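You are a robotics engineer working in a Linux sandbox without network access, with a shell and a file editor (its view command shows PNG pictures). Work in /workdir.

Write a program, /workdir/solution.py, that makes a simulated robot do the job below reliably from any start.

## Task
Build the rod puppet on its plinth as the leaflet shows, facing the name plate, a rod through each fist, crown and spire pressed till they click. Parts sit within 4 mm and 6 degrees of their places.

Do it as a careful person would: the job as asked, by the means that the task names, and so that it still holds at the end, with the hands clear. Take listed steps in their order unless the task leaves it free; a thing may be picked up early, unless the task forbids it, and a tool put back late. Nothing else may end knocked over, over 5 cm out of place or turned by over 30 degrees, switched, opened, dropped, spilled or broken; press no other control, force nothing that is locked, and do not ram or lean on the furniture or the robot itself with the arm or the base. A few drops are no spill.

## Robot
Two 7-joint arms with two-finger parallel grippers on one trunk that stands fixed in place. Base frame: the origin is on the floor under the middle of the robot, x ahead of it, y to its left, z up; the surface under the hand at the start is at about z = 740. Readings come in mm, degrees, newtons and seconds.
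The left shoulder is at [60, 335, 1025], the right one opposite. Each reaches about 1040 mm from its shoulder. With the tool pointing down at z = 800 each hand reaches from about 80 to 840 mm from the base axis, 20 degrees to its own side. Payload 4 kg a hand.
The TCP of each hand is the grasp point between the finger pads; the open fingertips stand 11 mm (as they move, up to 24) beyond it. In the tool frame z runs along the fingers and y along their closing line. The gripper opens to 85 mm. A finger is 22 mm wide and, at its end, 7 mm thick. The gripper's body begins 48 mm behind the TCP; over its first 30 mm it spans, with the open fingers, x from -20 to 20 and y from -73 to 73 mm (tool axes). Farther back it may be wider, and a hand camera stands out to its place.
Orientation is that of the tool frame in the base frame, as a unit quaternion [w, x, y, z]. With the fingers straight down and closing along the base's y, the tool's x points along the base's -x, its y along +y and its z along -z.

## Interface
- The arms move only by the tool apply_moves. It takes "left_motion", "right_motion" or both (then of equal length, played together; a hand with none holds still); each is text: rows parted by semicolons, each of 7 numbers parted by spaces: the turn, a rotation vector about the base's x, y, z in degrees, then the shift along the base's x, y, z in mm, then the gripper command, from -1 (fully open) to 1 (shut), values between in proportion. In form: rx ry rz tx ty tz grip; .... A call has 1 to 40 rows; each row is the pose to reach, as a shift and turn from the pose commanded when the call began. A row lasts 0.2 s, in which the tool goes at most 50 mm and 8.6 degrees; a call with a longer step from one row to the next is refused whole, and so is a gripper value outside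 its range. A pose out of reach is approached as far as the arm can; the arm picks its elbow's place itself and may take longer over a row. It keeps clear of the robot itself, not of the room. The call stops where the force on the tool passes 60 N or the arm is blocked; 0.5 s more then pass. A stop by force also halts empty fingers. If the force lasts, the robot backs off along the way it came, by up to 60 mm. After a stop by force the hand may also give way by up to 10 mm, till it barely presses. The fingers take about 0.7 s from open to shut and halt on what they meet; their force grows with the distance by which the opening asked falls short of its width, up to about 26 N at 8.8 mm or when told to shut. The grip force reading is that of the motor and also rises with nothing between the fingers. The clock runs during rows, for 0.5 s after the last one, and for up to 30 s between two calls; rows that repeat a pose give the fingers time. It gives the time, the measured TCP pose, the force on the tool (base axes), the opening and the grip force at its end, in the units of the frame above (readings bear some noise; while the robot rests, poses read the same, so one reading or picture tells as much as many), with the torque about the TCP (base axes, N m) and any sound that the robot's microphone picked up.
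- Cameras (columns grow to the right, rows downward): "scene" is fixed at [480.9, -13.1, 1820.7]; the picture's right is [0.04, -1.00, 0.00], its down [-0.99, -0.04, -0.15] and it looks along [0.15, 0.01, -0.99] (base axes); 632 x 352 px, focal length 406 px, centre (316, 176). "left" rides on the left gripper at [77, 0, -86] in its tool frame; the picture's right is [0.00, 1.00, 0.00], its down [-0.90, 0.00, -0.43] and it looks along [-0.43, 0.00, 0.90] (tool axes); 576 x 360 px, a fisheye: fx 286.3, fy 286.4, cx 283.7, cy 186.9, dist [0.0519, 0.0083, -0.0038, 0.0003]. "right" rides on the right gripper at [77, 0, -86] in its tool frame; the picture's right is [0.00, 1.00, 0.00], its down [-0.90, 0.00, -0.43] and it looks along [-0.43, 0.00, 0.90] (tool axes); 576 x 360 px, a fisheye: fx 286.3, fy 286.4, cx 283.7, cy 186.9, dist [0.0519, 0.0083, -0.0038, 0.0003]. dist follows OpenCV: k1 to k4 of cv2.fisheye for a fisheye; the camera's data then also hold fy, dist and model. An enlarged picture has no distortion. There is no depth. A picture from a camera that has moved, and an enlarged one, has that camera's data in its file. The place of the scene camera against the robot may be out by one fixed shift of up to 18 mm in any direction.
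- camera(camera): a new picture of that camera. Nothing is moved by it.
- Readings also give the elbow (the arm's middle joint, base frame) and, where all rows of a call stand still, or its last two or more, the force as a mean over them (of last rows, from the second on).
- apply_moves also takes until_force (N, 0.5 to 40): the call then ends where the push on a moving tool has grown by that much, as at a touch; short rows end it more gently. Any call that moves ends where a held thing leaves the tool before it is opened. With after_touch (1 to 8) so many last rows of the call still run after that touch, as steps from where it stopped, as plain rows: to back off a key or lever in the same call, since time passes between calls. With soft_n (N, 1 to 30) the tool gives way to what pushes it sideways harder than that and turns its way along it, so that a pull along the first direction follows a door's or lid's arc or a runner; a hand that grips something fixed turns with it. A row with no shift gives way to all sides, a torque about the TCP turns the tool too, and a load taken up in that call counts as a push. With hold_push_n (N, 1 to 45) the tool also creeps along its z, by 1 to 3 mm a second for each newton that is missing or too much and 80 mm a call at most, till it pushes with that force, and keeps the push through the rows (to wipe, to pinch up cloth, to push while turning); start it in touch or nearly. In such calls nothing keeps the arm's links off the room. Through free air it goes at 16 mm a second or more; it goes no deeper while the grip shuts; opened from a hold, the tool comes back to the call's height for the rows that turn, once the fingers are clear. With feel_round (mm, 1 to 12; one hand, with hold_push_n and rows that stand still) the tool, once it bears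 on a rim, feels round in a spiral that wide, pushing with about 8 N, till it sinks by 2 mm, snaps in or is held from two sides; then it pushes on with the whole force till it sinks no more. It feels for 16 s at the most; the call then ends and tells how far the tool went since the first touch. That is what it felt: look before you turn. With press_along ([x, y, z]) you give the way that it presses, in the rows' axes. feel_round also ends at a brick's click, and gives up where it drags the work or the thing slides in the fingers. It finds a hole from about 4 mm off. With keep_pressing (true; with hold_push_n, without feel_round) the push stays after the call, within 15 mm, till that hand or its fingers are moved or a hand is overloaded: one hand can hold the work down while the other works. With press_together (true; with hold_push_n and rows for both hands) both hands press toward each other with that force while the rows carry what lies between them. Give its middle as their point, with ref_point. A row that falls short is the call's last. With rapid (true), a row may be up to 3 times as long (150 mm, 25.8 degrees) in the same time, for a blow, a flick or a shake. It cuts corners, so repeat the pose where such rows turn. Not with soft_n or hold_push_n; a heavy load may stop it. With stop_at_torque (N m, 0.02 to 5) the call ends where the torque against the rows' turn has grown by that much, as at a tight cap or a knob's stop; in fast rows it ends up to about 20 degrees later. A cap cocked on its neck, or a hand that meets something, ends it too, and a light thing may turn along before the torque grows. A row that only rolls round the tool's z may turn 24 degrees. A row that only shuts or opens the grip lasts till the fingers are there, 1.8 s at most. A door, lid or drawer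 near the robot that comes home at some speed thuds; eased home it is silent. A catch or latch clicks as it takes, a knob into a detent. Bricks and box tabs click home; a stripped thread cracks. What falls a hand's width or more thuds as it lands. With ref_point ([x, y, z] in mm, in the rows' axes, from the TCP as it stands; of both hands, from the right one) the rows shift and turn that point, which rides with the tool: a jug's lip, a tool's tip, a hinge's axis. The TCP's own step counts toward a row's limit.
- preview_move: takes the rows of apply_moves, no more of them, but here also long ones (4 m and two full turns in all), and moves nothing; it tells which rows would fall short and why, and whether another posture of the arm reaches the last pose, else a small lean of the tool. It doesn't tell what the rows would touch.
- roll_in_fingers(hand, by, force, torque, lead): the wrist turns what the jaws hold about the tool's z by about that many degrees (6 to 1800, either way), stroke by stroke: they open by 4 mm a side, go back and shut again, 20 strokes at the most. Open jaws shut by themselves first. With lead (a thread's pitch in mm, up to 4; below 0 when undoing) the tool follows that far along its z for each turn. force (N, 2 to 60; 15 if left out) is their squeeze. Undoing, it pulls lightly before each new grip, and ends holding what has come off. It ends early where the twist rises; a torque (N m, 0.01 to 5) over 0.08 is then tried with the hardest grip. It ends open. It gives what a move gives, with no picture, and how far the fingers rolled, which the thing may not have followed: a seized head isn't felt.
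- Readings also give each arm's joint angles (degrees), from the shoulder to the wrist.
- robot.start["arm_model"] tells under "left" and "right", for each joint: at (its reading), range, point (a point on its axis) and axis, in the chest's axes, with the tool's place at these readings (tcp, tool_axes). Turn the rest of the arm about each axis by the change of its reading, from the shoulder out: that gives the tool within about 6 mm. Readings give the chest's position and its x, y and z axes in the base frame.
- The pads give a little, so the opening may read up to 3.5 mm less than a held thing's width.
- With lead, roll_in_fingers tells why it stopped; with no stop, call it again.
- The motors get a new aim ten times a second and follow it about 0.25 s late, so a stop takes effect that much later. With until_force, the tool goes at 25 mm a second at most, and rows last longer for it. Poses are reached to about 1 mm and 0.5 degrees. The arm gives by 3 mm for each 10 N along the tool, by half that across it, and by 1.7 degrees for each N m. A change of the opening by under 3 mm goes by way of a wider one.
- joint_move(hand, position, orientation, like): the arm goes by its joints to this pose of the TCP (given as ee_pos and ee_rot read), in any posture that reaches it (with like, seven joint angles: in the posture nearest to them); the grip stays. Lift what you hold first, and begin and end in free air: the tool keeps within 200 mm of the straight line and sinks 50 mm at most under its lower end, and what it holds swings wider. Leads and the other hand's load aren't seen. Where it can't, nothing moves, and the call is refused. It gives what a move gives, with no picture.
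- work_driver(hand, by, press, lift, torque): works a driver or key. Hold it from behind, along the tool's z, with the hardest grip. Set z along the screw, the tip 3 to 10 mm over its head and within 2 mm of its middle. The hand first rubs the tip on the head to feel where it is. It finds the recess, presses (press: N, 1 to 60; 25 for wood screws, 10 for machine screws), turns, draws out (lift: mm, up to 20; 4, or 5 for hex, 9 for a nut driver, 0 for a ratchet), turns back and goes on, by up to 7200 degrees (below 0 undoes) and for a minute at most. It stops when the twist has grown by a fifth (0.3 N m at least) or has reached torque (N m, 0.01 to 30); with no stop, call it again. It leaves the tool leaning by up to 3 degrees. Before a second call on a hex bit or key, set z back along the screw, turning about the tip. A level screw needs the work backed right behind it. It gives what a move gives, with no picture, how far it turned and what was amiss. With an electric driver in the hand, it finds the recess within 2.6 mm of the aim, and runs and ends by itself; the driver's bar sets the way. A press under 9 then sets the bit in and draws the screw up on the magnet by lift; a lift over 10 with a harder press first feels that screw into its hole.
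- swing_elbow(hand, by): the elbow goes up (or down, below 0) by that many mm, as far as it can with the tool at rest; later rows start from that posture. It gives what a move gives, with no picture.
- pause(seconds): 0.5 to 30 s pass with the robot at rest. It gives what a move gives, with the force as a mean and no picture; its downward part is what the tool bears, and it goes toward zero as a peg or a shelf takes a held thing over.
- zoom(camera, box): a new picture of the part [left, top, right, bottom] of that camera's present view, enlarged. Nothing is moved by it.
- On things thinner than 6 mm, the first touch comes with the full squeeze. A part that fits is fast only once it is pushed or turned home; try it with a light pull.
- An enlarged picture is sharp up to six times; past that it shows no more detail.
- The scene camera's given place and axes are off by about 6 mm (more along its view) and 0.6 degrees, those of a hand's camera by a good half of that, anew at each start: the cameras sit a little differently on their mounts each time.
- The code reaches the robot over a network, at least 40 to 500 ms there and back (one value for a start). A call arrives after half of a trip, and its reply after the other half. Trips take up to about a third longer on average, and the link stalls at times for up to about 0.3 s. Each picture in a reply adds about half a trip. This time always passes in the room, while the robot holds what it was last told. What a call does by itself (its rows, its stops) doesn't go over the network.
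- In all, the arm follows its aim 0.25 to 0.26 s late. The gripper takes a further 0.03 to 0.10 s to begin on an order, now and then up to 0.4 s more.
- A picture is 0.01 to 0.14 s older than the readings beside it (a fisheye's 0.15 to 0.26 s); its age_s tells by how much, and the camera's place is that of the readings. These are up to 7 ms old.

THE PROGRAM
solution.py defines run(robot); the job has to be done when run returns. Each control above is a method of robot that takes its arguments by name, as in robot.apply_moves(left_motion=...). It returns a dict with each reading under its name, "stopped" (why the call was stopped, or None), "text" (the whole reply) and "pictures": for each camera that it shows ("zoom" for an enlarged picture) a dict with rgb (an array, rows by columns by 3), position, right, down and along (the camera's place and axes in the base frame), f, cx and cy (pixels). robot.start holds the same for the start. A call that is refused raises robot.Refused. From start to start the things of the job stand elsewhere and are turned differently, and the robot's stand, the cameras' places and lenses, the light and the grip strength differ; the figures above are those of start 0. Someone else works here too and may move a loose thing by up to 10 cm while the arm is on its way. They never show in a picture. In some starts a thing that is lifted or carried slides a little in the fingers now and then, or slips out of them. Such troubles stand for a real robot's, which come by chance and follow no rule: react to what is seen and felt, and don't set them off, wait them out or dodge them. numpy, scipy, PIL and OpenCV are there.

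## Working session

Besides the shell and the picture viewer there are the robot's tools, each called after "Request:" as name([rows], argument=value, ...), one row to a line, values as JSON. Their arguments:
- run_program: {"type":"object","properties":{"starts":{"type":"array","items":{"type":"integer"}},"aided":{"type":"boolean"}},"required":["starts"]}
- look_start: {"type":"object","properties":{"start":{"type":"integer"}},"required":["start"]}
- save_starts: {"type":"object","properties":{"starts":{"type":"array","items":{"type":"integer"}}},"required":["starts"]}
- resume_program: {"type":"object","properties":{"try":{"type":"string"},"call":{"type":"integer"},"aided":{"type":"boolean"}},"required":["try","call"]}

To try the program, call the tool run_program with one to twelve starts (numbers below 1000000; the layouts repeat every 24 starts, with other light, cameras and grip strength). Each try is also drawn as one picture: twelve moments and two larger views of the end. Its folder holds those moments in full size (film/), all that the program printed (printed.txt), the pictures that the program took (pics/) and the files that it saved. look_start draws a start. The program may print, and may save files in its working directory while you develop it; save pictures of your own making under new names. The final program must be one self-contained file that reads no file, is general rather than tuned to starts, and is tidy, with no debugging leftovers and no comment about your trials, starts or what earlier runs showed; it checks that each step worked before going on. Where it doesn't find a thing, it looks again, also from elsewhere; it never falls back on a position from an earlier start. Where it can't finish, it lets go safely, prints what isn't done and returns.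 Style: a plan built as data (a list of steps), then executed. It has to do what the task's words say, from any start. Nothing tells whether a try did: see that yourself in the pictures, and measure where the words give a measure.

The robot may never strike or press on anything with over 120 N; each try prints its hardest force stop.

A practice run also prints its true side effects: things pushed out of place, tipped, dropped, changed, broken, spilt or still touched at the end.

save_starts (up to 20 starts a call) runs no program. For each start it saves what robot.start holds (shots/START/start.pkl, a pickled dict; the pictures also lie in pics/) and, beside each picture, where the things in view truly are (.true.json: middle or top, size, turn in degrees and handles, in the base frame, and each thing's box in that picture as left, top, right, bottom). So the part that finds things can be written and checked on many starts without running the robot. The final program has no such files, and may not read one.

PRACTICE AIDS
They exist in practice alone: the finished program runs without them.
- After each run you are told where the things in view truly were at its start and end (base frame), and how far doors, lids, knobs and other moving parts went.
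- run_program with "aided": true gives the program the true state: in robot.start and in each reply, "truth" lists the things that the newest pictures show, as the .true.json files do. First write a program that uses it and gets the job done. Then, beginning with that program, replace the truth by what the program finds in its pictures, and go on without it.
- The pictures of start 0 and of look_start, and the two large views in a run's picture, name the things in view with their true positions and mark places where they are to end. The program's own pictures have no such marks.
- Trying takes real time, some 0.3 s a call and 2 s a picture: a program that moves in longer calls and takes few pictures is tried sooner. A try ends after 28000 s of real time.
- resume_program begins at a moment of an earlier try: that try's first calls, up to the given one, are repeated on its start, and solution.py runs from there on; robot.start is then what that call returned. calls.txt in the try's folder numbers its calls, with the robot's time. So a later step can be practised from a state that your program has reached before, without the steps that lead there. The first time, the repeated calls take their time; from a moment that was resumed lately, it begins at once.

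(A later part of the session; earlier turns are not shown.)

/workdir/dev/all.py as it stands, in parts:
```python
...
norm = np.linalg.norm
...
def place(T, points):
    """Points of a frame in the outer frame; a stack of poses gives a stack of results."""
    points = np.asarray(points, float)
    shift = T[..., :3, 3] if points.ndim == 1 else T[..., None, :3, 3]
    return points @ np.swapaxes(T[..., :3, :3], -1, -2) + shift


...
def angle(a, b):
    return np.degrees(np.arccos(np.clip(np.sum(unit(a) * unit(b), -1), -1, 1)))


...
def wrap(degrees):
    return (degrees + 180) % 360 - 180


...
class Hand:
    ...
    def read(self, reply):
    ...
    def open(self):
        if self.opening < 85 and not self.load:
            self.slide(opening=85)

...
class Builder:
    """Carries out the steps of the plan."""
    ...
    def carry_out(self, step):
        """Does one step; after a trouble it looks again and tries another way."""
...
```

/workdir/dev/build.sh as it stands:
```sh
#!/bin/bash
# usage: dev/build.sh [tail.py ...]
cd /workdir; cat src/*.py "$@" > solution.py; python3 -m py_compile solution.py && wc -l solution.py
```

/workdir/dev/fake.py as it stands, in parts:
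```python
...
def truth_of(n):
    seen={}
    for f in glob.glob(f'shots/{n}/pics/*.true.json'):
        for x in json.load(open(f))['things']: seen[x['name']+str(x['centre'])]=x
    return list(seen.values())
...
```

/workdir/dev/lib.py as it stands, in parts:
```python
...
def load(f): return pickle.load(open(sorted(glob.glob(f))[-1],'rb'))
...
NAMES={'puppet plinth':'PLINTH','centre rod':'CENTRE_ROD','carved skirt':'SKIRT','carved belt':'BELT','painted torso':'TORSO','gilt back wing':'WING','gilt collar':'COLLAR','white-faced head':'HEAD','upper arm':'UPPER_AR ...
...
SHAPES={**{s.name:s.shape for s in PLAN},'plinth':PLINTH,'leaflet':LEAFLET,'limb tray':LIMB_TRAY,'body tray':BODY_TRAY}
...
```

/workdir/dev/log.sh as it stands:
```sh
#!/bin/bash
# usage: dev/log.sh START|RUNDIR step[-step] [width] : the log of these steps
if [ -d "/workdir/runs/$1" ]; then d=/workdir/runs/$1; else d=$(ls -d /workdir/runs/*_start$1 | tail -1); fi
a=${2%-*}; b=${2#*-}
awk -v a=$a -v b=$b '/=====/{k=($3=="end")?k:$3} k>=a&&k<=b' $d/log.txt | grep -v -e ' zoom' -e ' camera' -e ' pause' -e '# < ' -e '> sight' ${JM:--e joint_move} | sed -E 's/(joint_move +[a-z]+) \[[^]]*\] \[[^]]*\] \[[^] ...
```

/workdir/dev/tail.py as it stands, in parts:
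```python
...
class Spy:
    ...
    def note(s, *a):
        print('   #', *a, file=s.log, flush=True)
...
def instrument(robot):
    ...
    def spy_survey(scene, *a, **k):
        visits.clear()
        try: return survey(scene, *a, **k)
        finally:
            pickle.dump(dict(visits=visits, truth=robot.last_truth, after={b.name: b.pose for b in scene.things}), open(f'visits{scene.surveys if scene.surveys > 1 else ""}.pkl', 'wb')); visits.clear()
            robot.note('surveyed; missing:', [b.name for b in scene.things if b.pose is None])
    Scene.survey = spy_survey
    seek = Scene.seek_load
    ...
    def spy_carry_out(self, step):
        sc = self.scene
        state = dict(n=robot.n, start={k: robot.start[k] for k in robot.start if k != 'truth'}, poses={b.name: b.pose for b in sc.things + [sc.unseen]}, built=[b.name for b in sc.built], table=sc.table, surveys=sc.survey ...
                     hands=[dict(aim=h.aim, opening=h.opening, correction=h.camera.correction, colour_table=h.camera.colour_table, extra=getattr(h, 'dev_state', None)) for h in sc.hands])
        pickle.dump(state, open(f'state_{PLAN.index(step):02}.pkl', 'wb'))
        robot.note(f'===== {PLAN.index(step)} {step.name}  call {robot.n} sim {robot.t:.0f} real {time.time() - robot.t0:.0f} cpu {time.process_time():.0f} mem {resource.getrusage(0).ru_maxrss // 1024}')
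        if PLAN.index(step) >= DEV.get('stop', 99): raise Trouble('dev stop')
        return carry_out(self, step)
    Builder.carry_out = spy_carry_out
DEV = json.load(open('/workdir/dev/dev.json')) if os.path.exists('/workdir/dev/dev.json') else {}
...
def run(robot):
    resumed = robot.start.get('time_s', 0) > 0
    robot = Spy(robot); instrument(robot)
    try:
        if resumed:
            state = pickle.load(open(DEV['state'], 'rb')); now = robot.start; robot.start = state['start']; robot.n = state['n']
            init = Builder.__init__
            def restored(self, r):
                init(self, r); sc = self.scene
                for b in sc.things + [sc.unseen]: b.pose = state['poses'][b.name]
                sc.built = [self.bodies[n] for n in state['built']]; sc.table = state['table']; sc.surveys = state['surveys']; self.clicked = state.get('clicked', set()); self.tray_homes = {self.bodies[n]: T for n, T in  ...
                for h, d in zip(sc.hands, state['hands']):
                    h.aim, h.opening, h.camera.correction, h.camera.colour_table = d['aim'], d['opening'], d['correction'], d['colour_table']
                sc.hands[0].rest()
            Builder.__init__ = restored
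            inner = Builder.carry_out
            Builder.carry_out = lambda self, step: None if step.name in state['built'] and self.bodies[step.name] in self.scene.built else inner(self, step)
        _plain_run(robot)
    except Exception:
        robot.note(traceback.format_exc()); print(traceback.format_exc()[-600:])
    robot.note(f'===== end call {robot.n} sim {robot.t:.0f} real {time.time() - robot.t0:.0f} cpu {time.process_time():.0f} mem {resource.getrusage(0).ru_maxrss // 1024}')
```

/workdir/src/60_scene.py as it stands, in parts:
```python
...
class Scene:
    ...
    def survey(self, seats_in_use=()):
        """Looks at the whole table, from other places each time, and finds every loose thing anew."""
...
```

View /workdir/runs/022_start33/film.png

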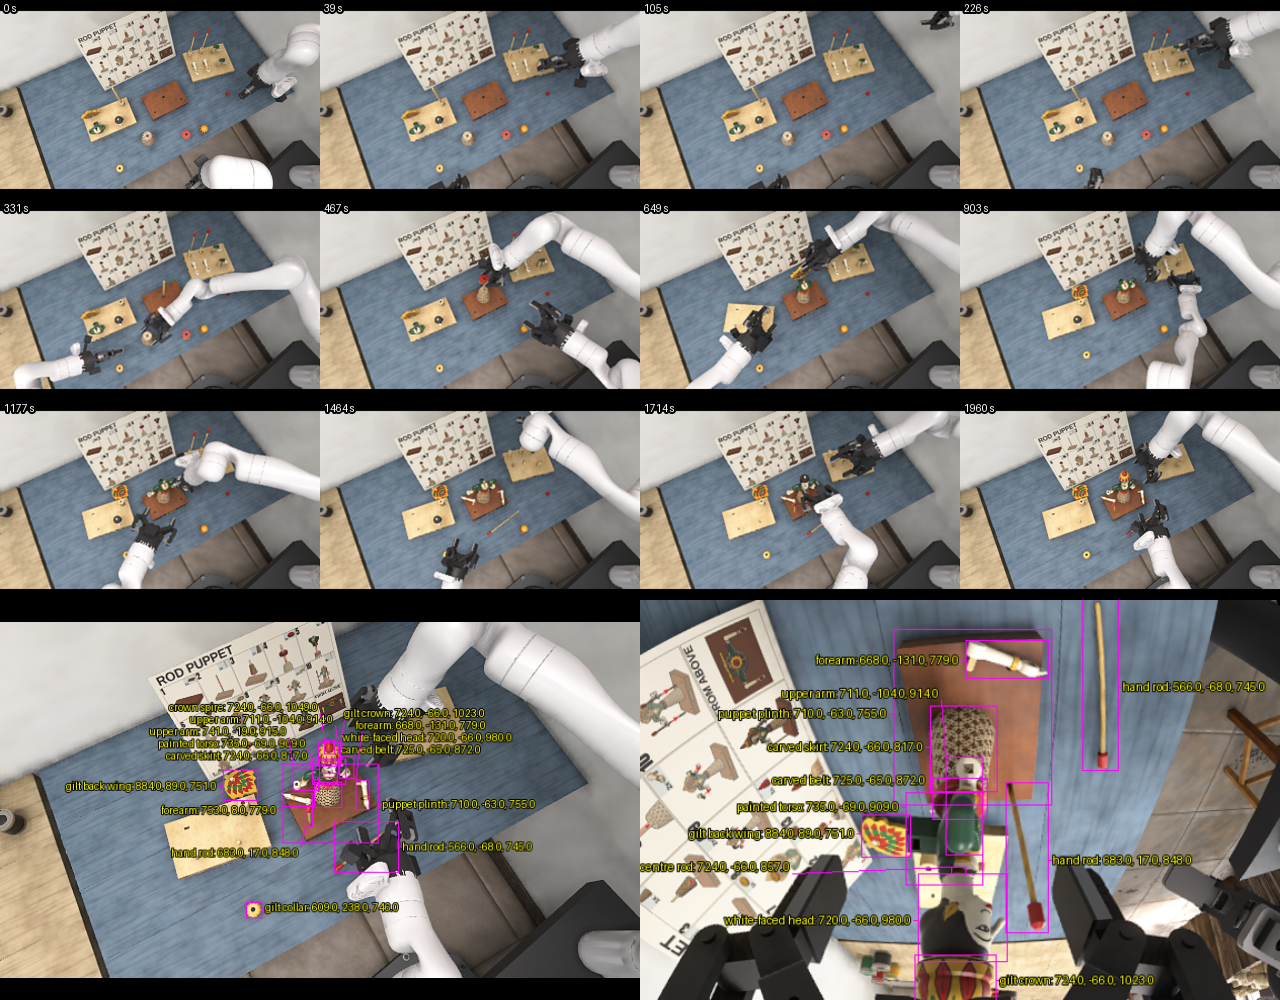

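```bash
cd /workdir; dev/log.sh 022_start33 13-15 170 | head -90
```

```text
===== 13 crown call 930 sim 1726 real 0 cpu 1 mem 96
931 1726s mv L 2r 0 0 0 0 0 0 -1 -> [460.9,-164.4,968.9] [0,-0.2,0.2] 85.4 
> pickings crown
> watch left
look 1: crown m=0.81 L=417 d=[0.2 -2.4 0 ] r=[0.5 0.7 -0.1] E=[0.2 -2.4 -0.1] tilt 1/0
grasp at [9 -2 31] z=[-0.48 0.13 -0.87] y=[-0.26 -0.97 -0 ] w=41.1; world z=[-0.37 0.35 -0.86]
> grip right crown
941 1748s mv R 6r 0.5 0.7 -0.1 -8.3 5.8 -22.1 -0.2 -> [504.9,-148,805.5] [-0.1,-0.2,-0.3] 51.3 
942 1750s mv R 8r 0 0 0 -11.8 11.3 -27.5 -0.2 5 -> [491.9,-135.4,778.1] [-0.4,-0.3,0.5] 51.3 
943 1752s mv R 5r 0 0 0 -2.1 1.7 -7.2 -0.2 5 -> [490.6,-134.3,770.5] [0.6,0.1,0.1] 51.3 
944 1753s mv R 2r 0 0 0 0 0 0 1 -> [490.9,-134.4,771] [1.5,-0.3,0.8] 39.4 
945 1756s mv R 12r 0 0 0 0 0 65 1 -> [490.9,-134.6,836] [0,0.7,0] 39.4 
> fit_part crown right
> watch left
> enter crown right head
look 2: crown m=0.70 L=691 d=[1 2.2 1.5] r=[1.4 -1.2 -0.4] E=[0.4 0.4 2.5] tilt 2/2
look 2: head m=0.78 L=1229 d=[-2.1 -2.2 -0.8] r=[1.4 1.1 0.9] E=[0.5 0.2 2.1] yaw0 tilt 2/1
doubt 0.31
954 1774s mv R 11r -1 1.1 0 -1.5 -5.2 -27.7 1 4 -> [718.2,-78.1,1056.8] [0.6,0.1,0] 39.4 
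look 3: crown m=0.65 L=652 d=[0.6 0.2 -0.1] r=[-0.2 0.2 -0.8] E=[0.8 0.5 1.7] tilt 0/2
look 3: head m=0.70 L=1049 d=[-3.3 -0.7 -0.9] r=[-0.6 0.2 -0.7] E=[0.3 0.7 2.4] yaw-1 tilt 2/1
doubt 0.30
960 1778s mv R 5r -0.2 0.3 0 -0.8 0.5 -6.7 1 4 -> [717.1,-78.1,1050] [0.8,-0.4,0.7] 39.4 
961 1780s mv R 4r 0 -0.6 0 0.1 0.2 -3 1 4 -> [716.5,-78.7,1046.9] [-0.7,-0.7,0.2] 39.4 
963 1784s mv R 12r 0.4 -0.1 0.1 0.4 0.5 -5.9 1 4 -> [717.3,-76.6,1042.1] [0.8,0.5,0] 39.4 
> settle crown right
> press crown right
964 1789s mv R 23r 0 0.1 0 0 -0.5 -19.1 1 12 -> [718.6,-77.5,1034.4] [-0.6,-0.4,1] 39.2 TOUCH 22
965 1791s mv R 3r 0 0 0 0.9 -0.1 2 1 -> [719.5,-77.8,1036.2] [0.2,-0.1,-0.3] 39.2 
966 1792s mv R 3r 0 0 0 0 0 0 -0.2 -> [719.5,-77.8,1036.4] [-0.8,-0.1,-0.8] 49 
967 1795s mv R 7r 0 0 0 -5 -10.9 21.9 -0.2 8 -> [713.5,-87.7,1056.2] [-0.5,-0.5,0] 49 
968 1796s mv R 4r 0 0 0 -8 -17.4 35.1 -0.2 -> [706,-104.6,1091.9] [-0.8,-0.1,0.3] 49 
> check crown
look 4: crown m=0.86 L=824 d=[-0.5 -0.5 -1.1] r=[1.9 -0.3 -0.7] E=[0.6 1.3 1.9] tilt 2/1
look 4: head m=0.81 L=675 d=[-2.1 -0.8 -0.8] r=[-0.2 -1 0.2] E=[0.4 0.9 2.7] yaw-1 tilt 1/1
===== 14 spire call 973 sim 1797 real 97 cpu 21 mem 406
974 1800s mv R 2r 0 0 0 0 0 0 -1 -> [705.9,-104.4,1091.8] [-1,0.8,0] 85.2 
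> pickings spire
> watch right
look 5: spire m=0.87 L=266 d=[0.5 0.5 -0.2] r=[-0.2 -0.2 0 ] E=[-0.3 -0.2 0.8] tilt 0/0
grasp at [-7 7 27] z=[0.35 -0.35 -0.87] y=[-0.71 -0.71 0 ] w=18.0; world z=[0.14 -0.48 -0.86]
> grip left spire
985 1821s mv L 6r -0.2 -0.2 0 3.7 -11.4 -22 0.3 -> [538.6,-312.4,802.9] [-0.4,0.9,0.9] 27.5 
986 1823s mv L 9r 0 0 0 4.5 -15.5 -27.6 0.3 5 -> [541.9,-327.3,774.6] [-0.5,-0.6,-0.5] 27.5 
987 1825s mv L 5r 0 0 0 1.9 -3.7 -6.3 0.3 5 -> [544.4,-330.2,768.1] [0.5,0.7,-0.7] 27.5 
988 1826s mv L 2r 0 0 0 0 0 0 1 -> [544.4,-330.2,768.1] [-0.1,-0.6,1] 18 
989 1829s mv L 12r 0 0 0 0 0 65 1 -> [543.5,-330.9,833.8] [-0.2,-0.5,0] 18 
> fit_part spire left
> watch right
> enter spire left crown
look 6: spire m=0.70 L=373 d=[0.7 1 0.7] r=[0.3 0.3 1.9] E=[-0.1 1.1 1.4] tilt 0/0
look 6: crown m=0.60 L=703 d=[-0.2 -2.8 -0.4] r=[1.6 -0.3 -1.1] E=[-0.2 0.3 2.7] tilt 4/1
doubt 0.33
1000 1867s mv L 11r -0.1 -0.4 0 -1.3 -5.9 -27.3 1 4 -> [714.2,-62.4,1082.9] [-0.7,0.8,0.1] 18 
look 7: spire m=0.71 L=372 d=[0.1 0.3 -0.4] r=[0.2 -0 0.4] E=[0.1 1 1.1] tilt 0/0
look 7: crown m=0.58 L=751 d=[0.1 -2.4 -0.3] r=[0.4 0.1 0.1] E=[-0.3 0.2 2.6] tilt 4/1
doubt 0.33
1006 1872s mv L 5r 0 0.3 0 0.1 -0.4 -6.3 1 4 -> [714.5,-62.9,1078] [0.2,-0.1,0.1] 18 
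1007 1873s mv L 5r -0.4 -0.1 0 0.1 0.1 -3.5 1 4 -> [715.1,-62.4,1073.6] [0.4,0,0.2] 18 
1009 1877s mv L 12r 0.4 0 0.1 -0.2 -0.1 -5.8 1 4 -> [714,-62.3,1069.8] [-1,0.1,3.6] 18 
> settle spire left
> press spire left
1010 1882s mv L 22r -0.3 0.2 0 0.3 -0.2 -18.5 1 12 -> [715,-63.6,1060.4] [0.3,0,10.2] 18 {'heard': 'snap'}
1011 1884s mv L 8r 0 0 0 -0.1 -1 13 1 -> [714.5,-63.1,1061.3] [-0.1,-0.1,0.2] 18 
1012 1886s mv L 3r 0 0 0 0 0 0 0.3 -> [714.4,-63.3,1062.5] [0.4,-0.1,-1] 27.7 
1013 1888s mv L 7r 0 0 0 -9.7 8.2 21.6 0.3 8 -> [704.4,-55.6,1084.1] [0,-0.7,0.7] 27.7 
1014 1890s mv L 4r 0 0 0 -15.5 13.1 34.5 0.3 -> [689.5,-42.2,1120.6] [0.9,0.1,-0.1] 27.7 
> check spire
look 8: spire m=0.86 L=441 d=[1 3.4 -0.8] r=[0.3 0.2 -0.2] E=[0.4 -0.3 0.6] tilt 0/0
look 8: crown m=0.74 L=931 d=[0.3 -1.3 -0.3] r=[-1.6 -0.2 -1 ] E=[-0 -0.8 2.6] tilt 3/0
> inspect
look 9: centre rod m=0.23 L=213 d=[-1.2 -1.4 -0.2] r=[2.5 -1.9 0.2] E=[-3.2 -1.8 -0.2] tilt 4/0
look 9: skirt m=0.96 L=1445 d=[-0.6 0 -0.9] r=[0.1 0.2 -0.4] E=[0.1 0.3 1.7] tilt 0/0
look 9: belt m=0.76 L=1112 d=[2.3 0.2 -0.3] r=[-0.4 -1.1 -0.2] E=[-0.2 -0.1 2.2] tilt 1/0
look 9: torso m=0.76 L=1299 d=[1.4 -1.4 -1.1] r=[0.8 0.8 -6.6] E=[-0.5 0.5 1.2] yaw+0 tilt 0/0
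look 9: wing m=0.17 L=1762 d=[-1.2 1.1 -0.1] r=[0.1 -1.4 -3.2] E=[-131.2 -159.3 208.3] yaw-37 tilt 1/81
look 9: collar m=0.35 L=796 d=[1.9 -1.2 1.4] r=[-0.5 1.9 -0.1] E=[116.1 -303.8 202.1] tilt 2/0
look 9: left upper arm m=0.30 L=1371 d=[2.5 0.5 0.8] r=[0.8 -1.7 -3.3] E=[5.6 -8.4 3.7] yaw+4 tilt 4/44
look 9: right upper arm m=0.44 L=1497 d=[0.9 -1 2.8] r=[1.2 -0.1 0.2] E=[-7.4 2.5 4.5] yaw+8 tilt 2/3
look 9: left forearm m=0.18 L=1456 d=[-1.2 -1.9 0.6] r=[0.5 0.4 3.1] E=[14 -0.1 120 ] yaw+116 tilt 5/90
look 9: right forearm m=0.22 L=1476 d=[0.5 -0.2 0.7] r=[0 -1.1 -3.6] E=[-45.1 2 119.8] yaw+40 tilt 7/90
look 9: left hand rod m=0.13 L=1937 d=[-0.4 -2.9 -0.6] r=[0.4 0.8 0 ] E=[-21.8 -147.2 0.3] tilt 1/3
look 9: right hand rod m=0.95 L=2279 d=[-5.7 3.4 -0.2] r=[-3.1 0.2 -0.4] E=[0.2 0.5 1.2] tilt 3/3
look 9: head m=0.78 L=2010 d=[0.3 -0.1 -1.4] r=[-0.5 -1.2 0.3] E=[0.7 0.9 1.3] yaw0 tilt 1/0
look 9: crown m=0.80 L=1477 d=[0.2 0.8 -1.2] r=[-1.6 2.5 0.2] E=[0.2 0 1.3] tilt 2/0
look 9: spire m=0.88 L=749 d=[-0.4 0.4 -0.3] r=[0.3 -0.8 0 ] E=[0 0.1 0.3] tilt 1/0
> adjust torso
1036 1938s mv L 2r 0 0 0 0 0 0 -1 -> [510,-48.3,1021.6] [0.8,-0.7,0.7] 85.1 
!! adjust NoWay the left hand finds no clear way
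> adjust collar
```

```bash
cd /workdir; echo '{"stop":1}' > dev/dev.json; cat > /tmp/e3.py <<'EOF'
p='/workdir/dev/tail.py';s=open(p).read()
s=s.replace("""        return carry_out(self, step)
    Builder.carry_out""","""        if DEV.get('survey_only'):
            sc.survey([(step.shape, step.seat)]); raise SystemError('surveyed')
        return carry_out(self, step)
    Builder.carry_out""")
s=s.replace("""robot.note(traceback.format_exc()); print(traceback.format_exc()[-600:])""","""robot.note(traceback.format_exc()); print(traceback.format_exc()[-600:] if 'surveyed' not in traceback.format_exc() else 'surveyed')""")
s=s.replace("""            robot.note('surveyed; missing:', [b.name for b in scene.things if b.pose is None])""","""            robot.note('surveyed; missing:', [b.name for b in scene.things if b.pose is None])
            pickle.dump(dict(poses={b.name: b.pose for b in scene.things}, table=scene.table), open(f'scene{scene.surveys}.pkl', 'wb'))""")
open(p,'w').write(s)
EOF
python3 /tmp/e3.py; echo '{"survey_only":1}' > dev/dev.json; dev/build.sh dev/tail.py
```

```text
2560 solution.py
```

Request:
run_program(starts=[48,52,54,55,58,60,61], aided=true)

```text
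start 48: the program ran to its end; ended at 207 s after 84 calls; force stops 0; side effects: none; picture: runs/023_start48/film.png
truly, at the start (base frame, mm): puppet plinth middle [740.0, -94.0, 755.0], turned -99.0 degrees; centre rod middle [861.0, 64.0, 872.0], turned -102.0 degrees; carved skirt middle [606.0, 44.0, 787.0], turned 106.0 degrees; carved belt middle [757.0, 372.0, 747.0], turned 163.0 degrees; painted torso middle [825.0, 220.0, 790.0], turned -102.0 degrees; gilt back wing middle [894.0, 210.0, 799.0], turned -102.0 degrees; gilt collar middle [539.0, -61.0, 746.0], turned -123.0 degrees; white-faced head middle [788.0, 121.0, 793.0], turned -102.0 degrees; upper arm middle [680.0, -445.0, 795.0], turned -79.0 degrees; forearm middle [578.0, -318.0, 776.0], turned -79.0 degrees; hand rod middle [668.0, -300.0, 860.0], turned -79.0 degrees; upper arm middle [614.0, -481.0, 768.0], turned 160.0 degrees; forearm middle [590.0, -377.0, 776.0], turned -78.0 degrees; hand rod middle [680.0, -364.0, 860.0], turned -79.0 degrees; gilt crown middle [521.0, -162.0, 760.0], turned 137.0 degrees; crown spire middle [597.0, -156.0, 756.0], turned 161.0 degrees
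truly, at the end (base frame, mm): puppet plinth middle [740.0, -94.0, 755.0], turned -99.0 degrees; centre rod middle [861.0, 64.0, 872.0], turned -102.0 degrees; carved skirt middle [606.0, 44.0, 787.0], turned 106.0 degrees; carved belt middle [757.0, 372.0, 747.0], turned 163.0 degrees; painted torso middle [825.0, 220.0, 790.0], turned -102.0 degrees; gilt back wing middle [894.0, 210.0, 799.0], turned -102.0 degrees; gilt collar middle [539.0, -61.0, 746.0], turned -123.0 degrees; white-faced head middle [788.0, 121.0, 793.0], turned -102.0 degrees; upper arm middle [680.0, -445.0, 795.0], turned -79.0 degrees; forearm middle [578.0, -318.0, 776.0], turned -79.0 degrees; hand rod middle [668.0, -300.0, 860.0], turned -79.0 degrees; upper arm middle [614.0, -481.0, 768.0], turned 160.0 degrees; forearm middle [590.0, -377.0, 776.0], turned -78.0 degrees; hand rod middle [680.0, -364.0, 860.0], turned -79.0 degrees; gilt crown middle [521.0, -162.0, 760.0], turned 137.0 degrees; crown spire middle [597.0, -156.0, 756.0], turned 161.0 degrees
surveyed

start 52: the program ran to its end; ended at 255 s after 88 calls; force stops 0; side effects: none; picture: runs/023_start52/film.png
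truly, at the start (base frame, mm): puppet plinth middle [650.0, -17.0, 755.0], turned -138.0 degrees; centre rod middle [831.0, 107.0, 872.0], turned -96.0 degrees; carved skirt middle [534.0, 62.0, 787.0], turned -155.0 degrees; carved belt middle [558.0, 170.0, 747.0], turned 142.0 degrees; painted torso middle [778.0, 259.0, 790.0], turned -96.0 degrees; gilt back wing middle [847.0, 256.0, 799.0], turned -96.0 degrees; gilt collar middle [665.0, 366.0, 746.0], turned -168.0 degrees; white-faced head middle [752.0, 156.0, 793.0], turned -96.0 degrees; upper arm middle [733.0, -413.0, 795.0], turned -101.0 degrees; forearm middle [687.0, -256.0, 776.0], turned -101.0 degrees; hand rod middle [777.0, -274.0, 860.0], turned -101.0 degrees; upper arm middle [618.0, -390.0, 768.0], turned 81.0 degrees; forearm middle [676.0, -315.0, 776.0], turned -101.0 degrees; hand rod middle [764.0, -338.0, 860.0], turned -101.0 degrees; gilt crown middle [586.0, -167.0, 760.0], turned -150.0 degrees; crown spire middle [478.0, -168.0, 756.0], turned -175.0 degrees
truly, at the end (base frame, mm): puppet plinth middle [650.0, -17.0, 755.0], turned -138.0 degrees; centre rod middle [831.0, 107.0, 872.0], turned -96.0 degrees; carved skirt middle [534.0, 62.0, 787.0], turned -155.0 degrees; carved belt middle [558.0, 170.0, 747.0], turned 142.0 degrees; painted torso middle [778.0, 259.0, 790.0], turned -96.0 degrees; gilt back wing middle [847.0, 256.0, 799.0], turned -96.0 degrees; gilt collar middle [665.0, 366.0, 746.0], turned -168.0 degrees; white-faced head middle [752.0, 156.0, 793.0], turned -96.0 degrees; upper arm middle [733.0, -413.0, 795.0], turned -101.0 degrees; forearm middle [687.0, -256.0, 776.0], turned -101.0 degrees; hand rod middle [777.0, -274.0, 860.0], turned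 -101.0 degrees; upper arm middle [618.0, -390.0, 768.0], turned 81.0 degrees; forearm middle [676.0, -315.0, 776.0], turned -101.0 degrees; hand rod middle [764.0, -338.0, 860.0], turned -101.0 degrees; gilt crown middle [586.0, -167.0, 760.0], turned -150.0 degrees; crown spire middle [478.0, -168.0, 756.0], turned -175.0 degrees
surveyed

start 54: the program ran to its end; ended at 209 s after 89 calls; force stops 0; side effects: none; picture: runs/023_start54/film.png
truly, at the start (base frame, mm): puppet plinth middle [702.0, -56.0, 755.0], turned -94.0 degrees; centre rod middle [870.0, 165.0, 872.0], turned -74.0 degrees; carved skirt middle [541.0, 67.0, 787.0], turned -9.0 degrees; carved belt middle [518.0, 185.0, 747.0], turned 131.0 degrees; painted torso middle [763.0, 285.0, 790.0], turned -74.0 degrees; gilt back wing middle [828.0, 309.0, 799.0], turned -74.0 degrees; gilt collar middle [580.0, 265.0, 746.0], turned 139.0 degrees; white-faced head middle [778.0, 180.0, 793.0], turned -74.0 degrees; upper arm middle [695.0, -427.0, 795.0], turned -98.0 degrees; forearm middle [641.0, -274.0, 776.0], turned -98.0 degrees; hand rod middle [732.0, -286.0, 860.0], turned -98.0 degrees; upper arm middle [632.0, -417.0, 768.0], turned 139.0 degrees; forearm middle [633.0, -333.0, 776.0], turned -98.0 degrees; hand rod middle [723.0, -351.0, 860.0], turned -98.0 degrees; gilt crown middle [495.0, -186.0, 760.0], turned 133.0 degrees; crown spire middle [464.0, -224.0, 756.0], turned -153.0 degrees
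truly, at the end (base frame, mm): puppet plinth middle [702.0, -56.0, 755.0], turned -94.0 degrees; centre rod middle [870.0, 165.0, 872.0], turned -74.0 degrees; carved skirt middle [541.0, 67.0, 787.0], turned -9.0 degrees; carved belt middle [518.0, 185.0, 747.0], turned 131.0 degrees; painted torso middle [763.0, 285.0, 790.0], turned -74.0 degrees; gilt back wing middle [828.0, 309.0, 799.0], turned -74.0 degrees; gilt collar middle [580.0, 265.0, 746.0], turned 139.0 degrees; white-faced head middle [778.0, 180.0, 793.0], turned -74.0 degrees; upper arm middle [695.0, -427.0, 795.0], turned -98.0 degrees; forearm middle [641.0, -274.0, 776.0], turned -98.0 degrees; hand rod middle [732.0, -286.0, 860.0], turned -98.0 degrees; upper arm middle [632.0, -417.0, 768.0], turned 139.0 degrees; forearm middle [633.0, -333.0, 776.0], turned -98.0 degrees; hand rod middle [723.0, -351.0, 860.0], turned -98.0 degrees; gilt crown middle [495.0, -186.0, 760.0], turned 133.0 degrees; crown spire middle [464.0, -224.0, 756.0], turned -153.0 degrees
surveyed

start 55: the program ran to its end; ended at 231 s after 90 calls; force stops 0; side effects: none; picture: runs/023_start55/film.png
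truly, at the start (base frame, mm): puppet plinth middle [691.0, -47.0, 755.0], turned -94.0 degrees; centre rod middle [758.0, 164.0, 872.0], turned -106.0 degrees; carved skirt middle [537.0, 94.0, 787.0], turned 115.0 degrees; carved belt middle [545.0, 289.0, 747.0], turned 169.0 degrees; painted torso middle [732.0, 322.0, 790.0], turned -106.0 degrees; gilt back wing middle [799.0, 308.0, 799.0], turned -106.0 degrees; gilt collar middle [596.0, 344.0, 746.0], turned 21.0 degrees; white-faced head middle [688.0, 225.0, 793.0], turned -106.0 degrees; upper arm middle [715.0, -450.0, 795.0], turned -109.0 degrees; forearm middle [690.0, -289.0, 776.0], turned -109.0 degrees; hand rod middle [777.0, -318.0, 860.0], turned -109.0 degrees; upper arm middle [607.0, -472.0, 766.0], turned 158.0 degrees; forearm middle [671.0, -346.0, 776.0], turned -108.0 degrees; hand rod middle [756.0, -380.0, 860.0], turned -109.0 degrees; gilt crown middle [590.0, -192.0, 760.0], turned -82.0 degrees; crown spire middle [470.0, -213.0, 756.0], turned 60.0 degrees
truly, at the end (base frame, mm): puppet plinth middle [691.0, -47.0, 755.0], turned -94.0 degrees; centre rod middle [758.0, 164.0, 872.0], turned -106.0 degrees; carved skirt middle [537.0, 94.0, 787.0], turned 115.0 degrees; carved belt middle [545.0, 289.0, 747.0], turned 169.0 degrees; painted torso middle [732.0, 322.0, 790.0], turned -106.0 degrees; gilt back wing middle [799.0, 308.0, 799.0], turned -106.0 degrees; gilt collar middle [596.0, 344.0, 746.0], turned 21.0 degrees; white-faced head middle [688.0, 225.0, 793.0], turned -106.0 degrees; upper arm middle [715.0, -450.0, 795.0], turned -109.0 degrees; forearm middle [690.0, -289.0, 776.0], turned -109.0 degrees; hand rod middle [777.0, -318.0, 860.0], turned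 -109.0 degrees; upper arm middle [607.0, -472.0, 766.0], turned 158.0 degrees; forearm middle [671.0, -346.0, 776.0], turned -108.0 degrees; hand rod middle [756.0, -380.0, 860.0], turned -109.0 degrees; gilt crown middle [590.0, -192.0, 760.0], turned -82.0 degrees; crown spire middle [470.0, -213.0, 756.0], turned 60.0 degrees
surveyed

start 58: the program ran to its end; ended at 206 s after 90 calls; force stops 0; side effects: none; picture: runs/023_start58/film.png
truly, at the start (base frame, mm): puppet plinth middle [705.0, -67.0, 755.0], turned -85.0 degrees; centre rod middle [772.0, 149.0, 872.0], turned -103.0 degrees; carved skirt middle [652.0, 461.0, 787.0], turned -61.0 degrees; carved belt middle [572.0, 52.0, 747.0], turned -55.0 degrees; painted torso middle [737.0, 306.0, 790.0], turned -103.0 degrees; gilt back wing middle [806.0, 295.0, 799.0], turned -103.0 degrees; gilt collar middle [642.0, 96.0, 746.0], turned -135.0 degrees; white-faced head middle [699.0, 207.0, 793.0], turned -103.0 degrees; upper arm middle [713.0, -470.0, 768.0], turned -15.0 degrees; forearm middle [660.0, -279.0, 776.0], turned -99.0 degrees; hand rod middle [750.0, -293.0, 860.0], turned -99.0 degrees; upper arm middle [632.0, -421.0, 795.0], turned -99.0 degrees; forearm middle [651.0, -338.0, 776.0], turned -99.0 degrees; hand rod middle [740.0, -357.0, 860.0], turned -99.0 degrees; gilt crown middle [483.0, -35.0, 760.0], turned -65.0 degrees; crown spire middle [529.0, -225.0, 756.0], turned -168.0 degrees
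truly, at the end (base frame, mm): puppet plinth middle [705.0, -67.0, 755.0], turned -85.0 degrees; centre rod middle [772.0, 149.0, 872.0], turned -103.0 degrees; carved skirt middle [652.0, 461.0, 787.0], turned -61.0 degrees; carved belt middle [572.0, 52.0, 747.0], turned -55.0 degrees; painted torso middle [737.0, 306.0, 790.0], turned -103.0 degrees; gilt back wing middle [806.0, 295.0, 799.0], turned -103.0 degrees; gilt collar middle [642.0, 96.0, 746.0], turned -135.0 degrees; white-faced head middle [699.0, 207.0, 793.0], turned -103.0 degrees; upper arm middle [713.0, -470.0, 768.0], turned -15.0 degrees; forearm middle [660.0, -279.0, 776.0], turned -99.0 degrees; hand rod middle [750.0, -293.0, 860.0], turned -99.0 degrees; upper arm middle [632.0, -421.0, 795.0], turned -99.0 degrees; forearm middle [651.0, -338.0, 776.0], turned -99.0 degrees; hand rod middle [740.0, -357.0, 860.0], turned -99.0 degrees; gilt crown middle [483.0, -35.0, 760.0], turned -65.0 degrees; crown spire middle [529.0, -225.0, 756.0], turned -168.0 degrees
surveyed

start 60: the program ran to its end; ended at 229 s after 87 calls; force stops 0; side effects: none; picture: runs/023_start60/film.png
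truly, at the start (base frame, mm): puppet plinth middle [702.0, -124.0, 755.0], turned -99.0 degrees; centre rod middle [798.0, 58.0, 872.0], turned -99.0 degrees; carved skirt middle [553.0, 64.0, 787.0], turned 147.0 degrees; carved belt middle [586.0, 194.0, 747.0], turned 139.0 degrees; painted torso middle [753.0, 212.0, 790.0], turned -99.0 degrees; gilt back wing middle [823.0, 206.0, 799.0], turned -99.0 degrees; gilt collar middle [977.0, 182.0, 746.0], turned 155.0 degrees; white-faced head middle [722.0, 111.0, 793.0], turned -99.0 degrees; upper arm middle [697.0, -424.0, 795.0], turned -75.0 degrees; forearm middle [587.0, -304.0, 776.0], turned -75.0 degrees; hand rod middle [675.0, -280.0, 860.0], turned -75.0 degrees; upper arm middle [558.0, -451.0, 760.0], turned 106.0 degrees; forearm middle [603.0, -362.0, 776.0], turned -75.0 degrees; hand rod middle [692.0, -343.0, 860.0], turned -75.0 degrees; gilt crown middle [521.0, -64.0, 760.0], turned 88.0 degrees; crown spire middle [474.0, -119.0, 756.0], turned -86.0 degrees
truly, at the end (base frame, mm): puppet plinth middle [702.0, -124.0, 755.0], turned -99.0 degrees; centre rod middle [798.0, 58.0, 872.0], turned -99.0 degrees; carved skirt middle [553.0, 64.0, 787.0], turned 147.0 degrees; carved belt middle [586.0, 194.0, 747.0], turned 139.0 degrees; painted torso middle [753.0, 212.0, 790.0], turned -99.0 degrees; gilt back wing middle [823.0, 206.0, 799.0], turned -99.0 degrees; gilt collar middle [977.0, 182.0, 746.0], turned 155.0 degrees; white-faced head middle [722.0, 111.0, 793.0], turned -99.0 degrees; upper arm middle [697.0, -424.0, 795.0], turned -75.0 degrees; forearm middle [587.0, -304.0, 776.0], turned -75.0 degrees; hand rod middle [675.0, -280.0, 860.0], turned -75.0 degrees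; upper arm middle [558.0, -451.0, 760.0], turned 106.0 degrees; forearm middle [603.0, -362.0, 776.0], turned -75.0 degrees; hand rod middle [692.0, -343.0, 860.0], turned -75.0 degrees; gilt crown middle [521.0, -64.0, 760.0], turned 88.0 degrees; crown spire middle [474.0, -119.0, 756.0], turned -86.0 degrees
surveyed

start 61: the program ran to its end; ended at 206 s after 84 calls; force stops 0; side effects: none; picture: runs/023_start61/film.png
truly, at the start (base frame, mm): puppet plinth middle [714.0, -76.0, 755.0], turned -118.0 degrees; centre rod middle [782.0, 136.0, 872.0], turned -124.0 degrees; carved skirt middle [596.0, 35.0, 787.0], turned 46.0 degrees; carved belt middle [641.0, 331.0, 747.0], turned 29.0 degrees; painted torso middle [805.0, 295.0, 790.0], turned -124.0 degrees; gilt back wing middle [866.0, 261.0, 799.0], turned -124.0 degrees; gilt collar middle [587.0, 147.0, 746.0], turned -7.0 degrees; white-faced head middle [735.0, 216.0, 793.0], turned -124.0 degrees; upper arm middle [712.0, -380.0, 795.0], turned -96.0 degrees; forearm middle [652.0, -228.0, 776.0], turned -96.0 degrees; hand rod middle [743.0, -237.0, 860.0], turned -96.0 degrees; upper arm middle [574.0, -339.0, 760.0], turned 89.0 degrees; forearm middle [646.0, -288.0, 776.0], turned -96.0 degrees; hand rod middle [737.0, -302.0, 860.0], turned -96.0 degrees; gilt crown middle [500.0, -134.0, 760.0], turned 48.0 degrees; crown spire middle [444.0, -285.0, 756.0], turned -45.0 degrees
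truly, at the end (base frame, mm): puppet plinth middle [714.0, -76.0, 755.0], turned -118.0 degrees; centre rod middle [782.0, 136.0, 872.0], turned -124.0 degrees; carved skirt middle [596.0, 35.0, 787.0], turned 46.0 degrees; carved belt middle [641.0, 331.0, 747.0], turned 29.0 degrees; painted torso middle [805.0, 295.0, 790.0], turned -124.0 degrees; gilt back wing middle [866.0, 261.0, 799.0], turned -124.0 degrees; gilt collar middle [587.0, 147.0, 746.0], turned -7.0 degrees; white-faced head middle [735.0, 216.0, 793.0], turned -124.0 degrees; upper arm middle [712.0, -380.0, 795.0], turned -96.0 degrees; forearm middle [652.0, -228.0, 776.0], turned -96.0 degrees; hand rod middle [743.0, -237.0, 860.0], turned -96.0 degrees; upper arm middle [574.0, -339.0, 760.0], turned 89.0 degrees; forearm middle [646.0, -288.0, 776.0], turned -96.0 degrees; hand rod middle [737.0, -302.0, 860.0], turned -96.0 degrees; gilt crown middle [500.0, -134.0, 760.0], turned 48.0 degrees; crown spire middle [444.0, -285.0, 756.0], turned -45.0 degrees
surveyed
```

```bash
cd /workdir; cat > dev/sve.py <<'EOF'
# survey errors against the truth: sve.py RUNDIR...
from fake import *
for run in sys.argv[1:]:
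    n=int(run.split('start')[1]);A=load(f'{run}/visits.pkl')['after'];T=[x for x in truth_of(n%24) if x['name'] in NAMES];out=[]
    for name,P in A.items():
        S=SHAPES[name];c=[x for x in T if globals()[NAMES[x['name']]] is S]
        if P is None: out.append(f'{name} MISSING');continue
        if not c: continue
        x=min(c,key=lambda x:norm(place(P,S.centre)-x['centre']));e=norm(place(P,S.centre)-x['centre'])
        if x['tilt']>5 or angle(P[:3,2],Z)>5: out.append(f"[{name} e={e:.1f} tilt {angle(P[:3,2],Z):.0f}/{x['tilt']} yaw {np.degrees(np.arctan2(P[1,0],P[0,0])):.0f}/{x['yaw']:.0f} low {place(P,S.cloud)[:,2].min():.1f}]")
        elif e>3.5 or not S.round and abs(wrap(np.degrees(np.arctan2(P[1,0],P[0,0]))-x['yaw']))>4: out.append(f"{name} e={e:.1f} yaw {wrap(np.degrees(np.arctan2(P[1,0],P[0,0]))-x['yaw']):.0f}")
    print(n,n%24,*out,sep='; ')
EOF
python3 dev/sve.py runs/023_start*; grep -h "===== end" runs/023_start*/log.txt
```

```text
48; 0; [right upper arm e=1.4 tilt 89/90 yaw 161/160 low 761.2]
52; 4; skirt e=20.7 yaw -178; [right upper arm e=1.6 tilt 81/81 yaw 81/81 low 760.1]
54; 6; [belt e=3.3 tilt 173/0 yaw -153/131 low 740.9]; [right upper arm e=1.9 tilt 90/90 yaw 139/139 low 761.3]
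55; 7; [right upper arm e=2.0 tilt 75/75 yaw 155/158 low 744.5]
58; 10; wing e=3.6 yaw 0; [right upper arm e=2.2 tilt 90/90 yaw -15/-15 low 761.1]
60; 12; [right upper arm e=1.0 tilt 124/125 yaw 107/106 low 742.2]
61; 13; [right upper arm e=2.1 tilt 119/122 yaw 90/89 low 742.8]
   # ===== end call 84 sim 207 real 336 cpu 91 mem 435
   # ===== end call 88 sim 255 real 389 cpu 105 mem 434
   # ===== end call 89 sim 209 real 329 cpu 86 mem 423
   # ===== end call 90 sim 231 real 344 cpu 88 mem 434
   # ===== end call 90 sim 206 real 270 cpu 74 mem 433
   # ===== end call 87 sim 228 real 337 cpu 85 mem 427
   # ===== end call 84 sim 206 real 343 cpu 90 mem 429
```

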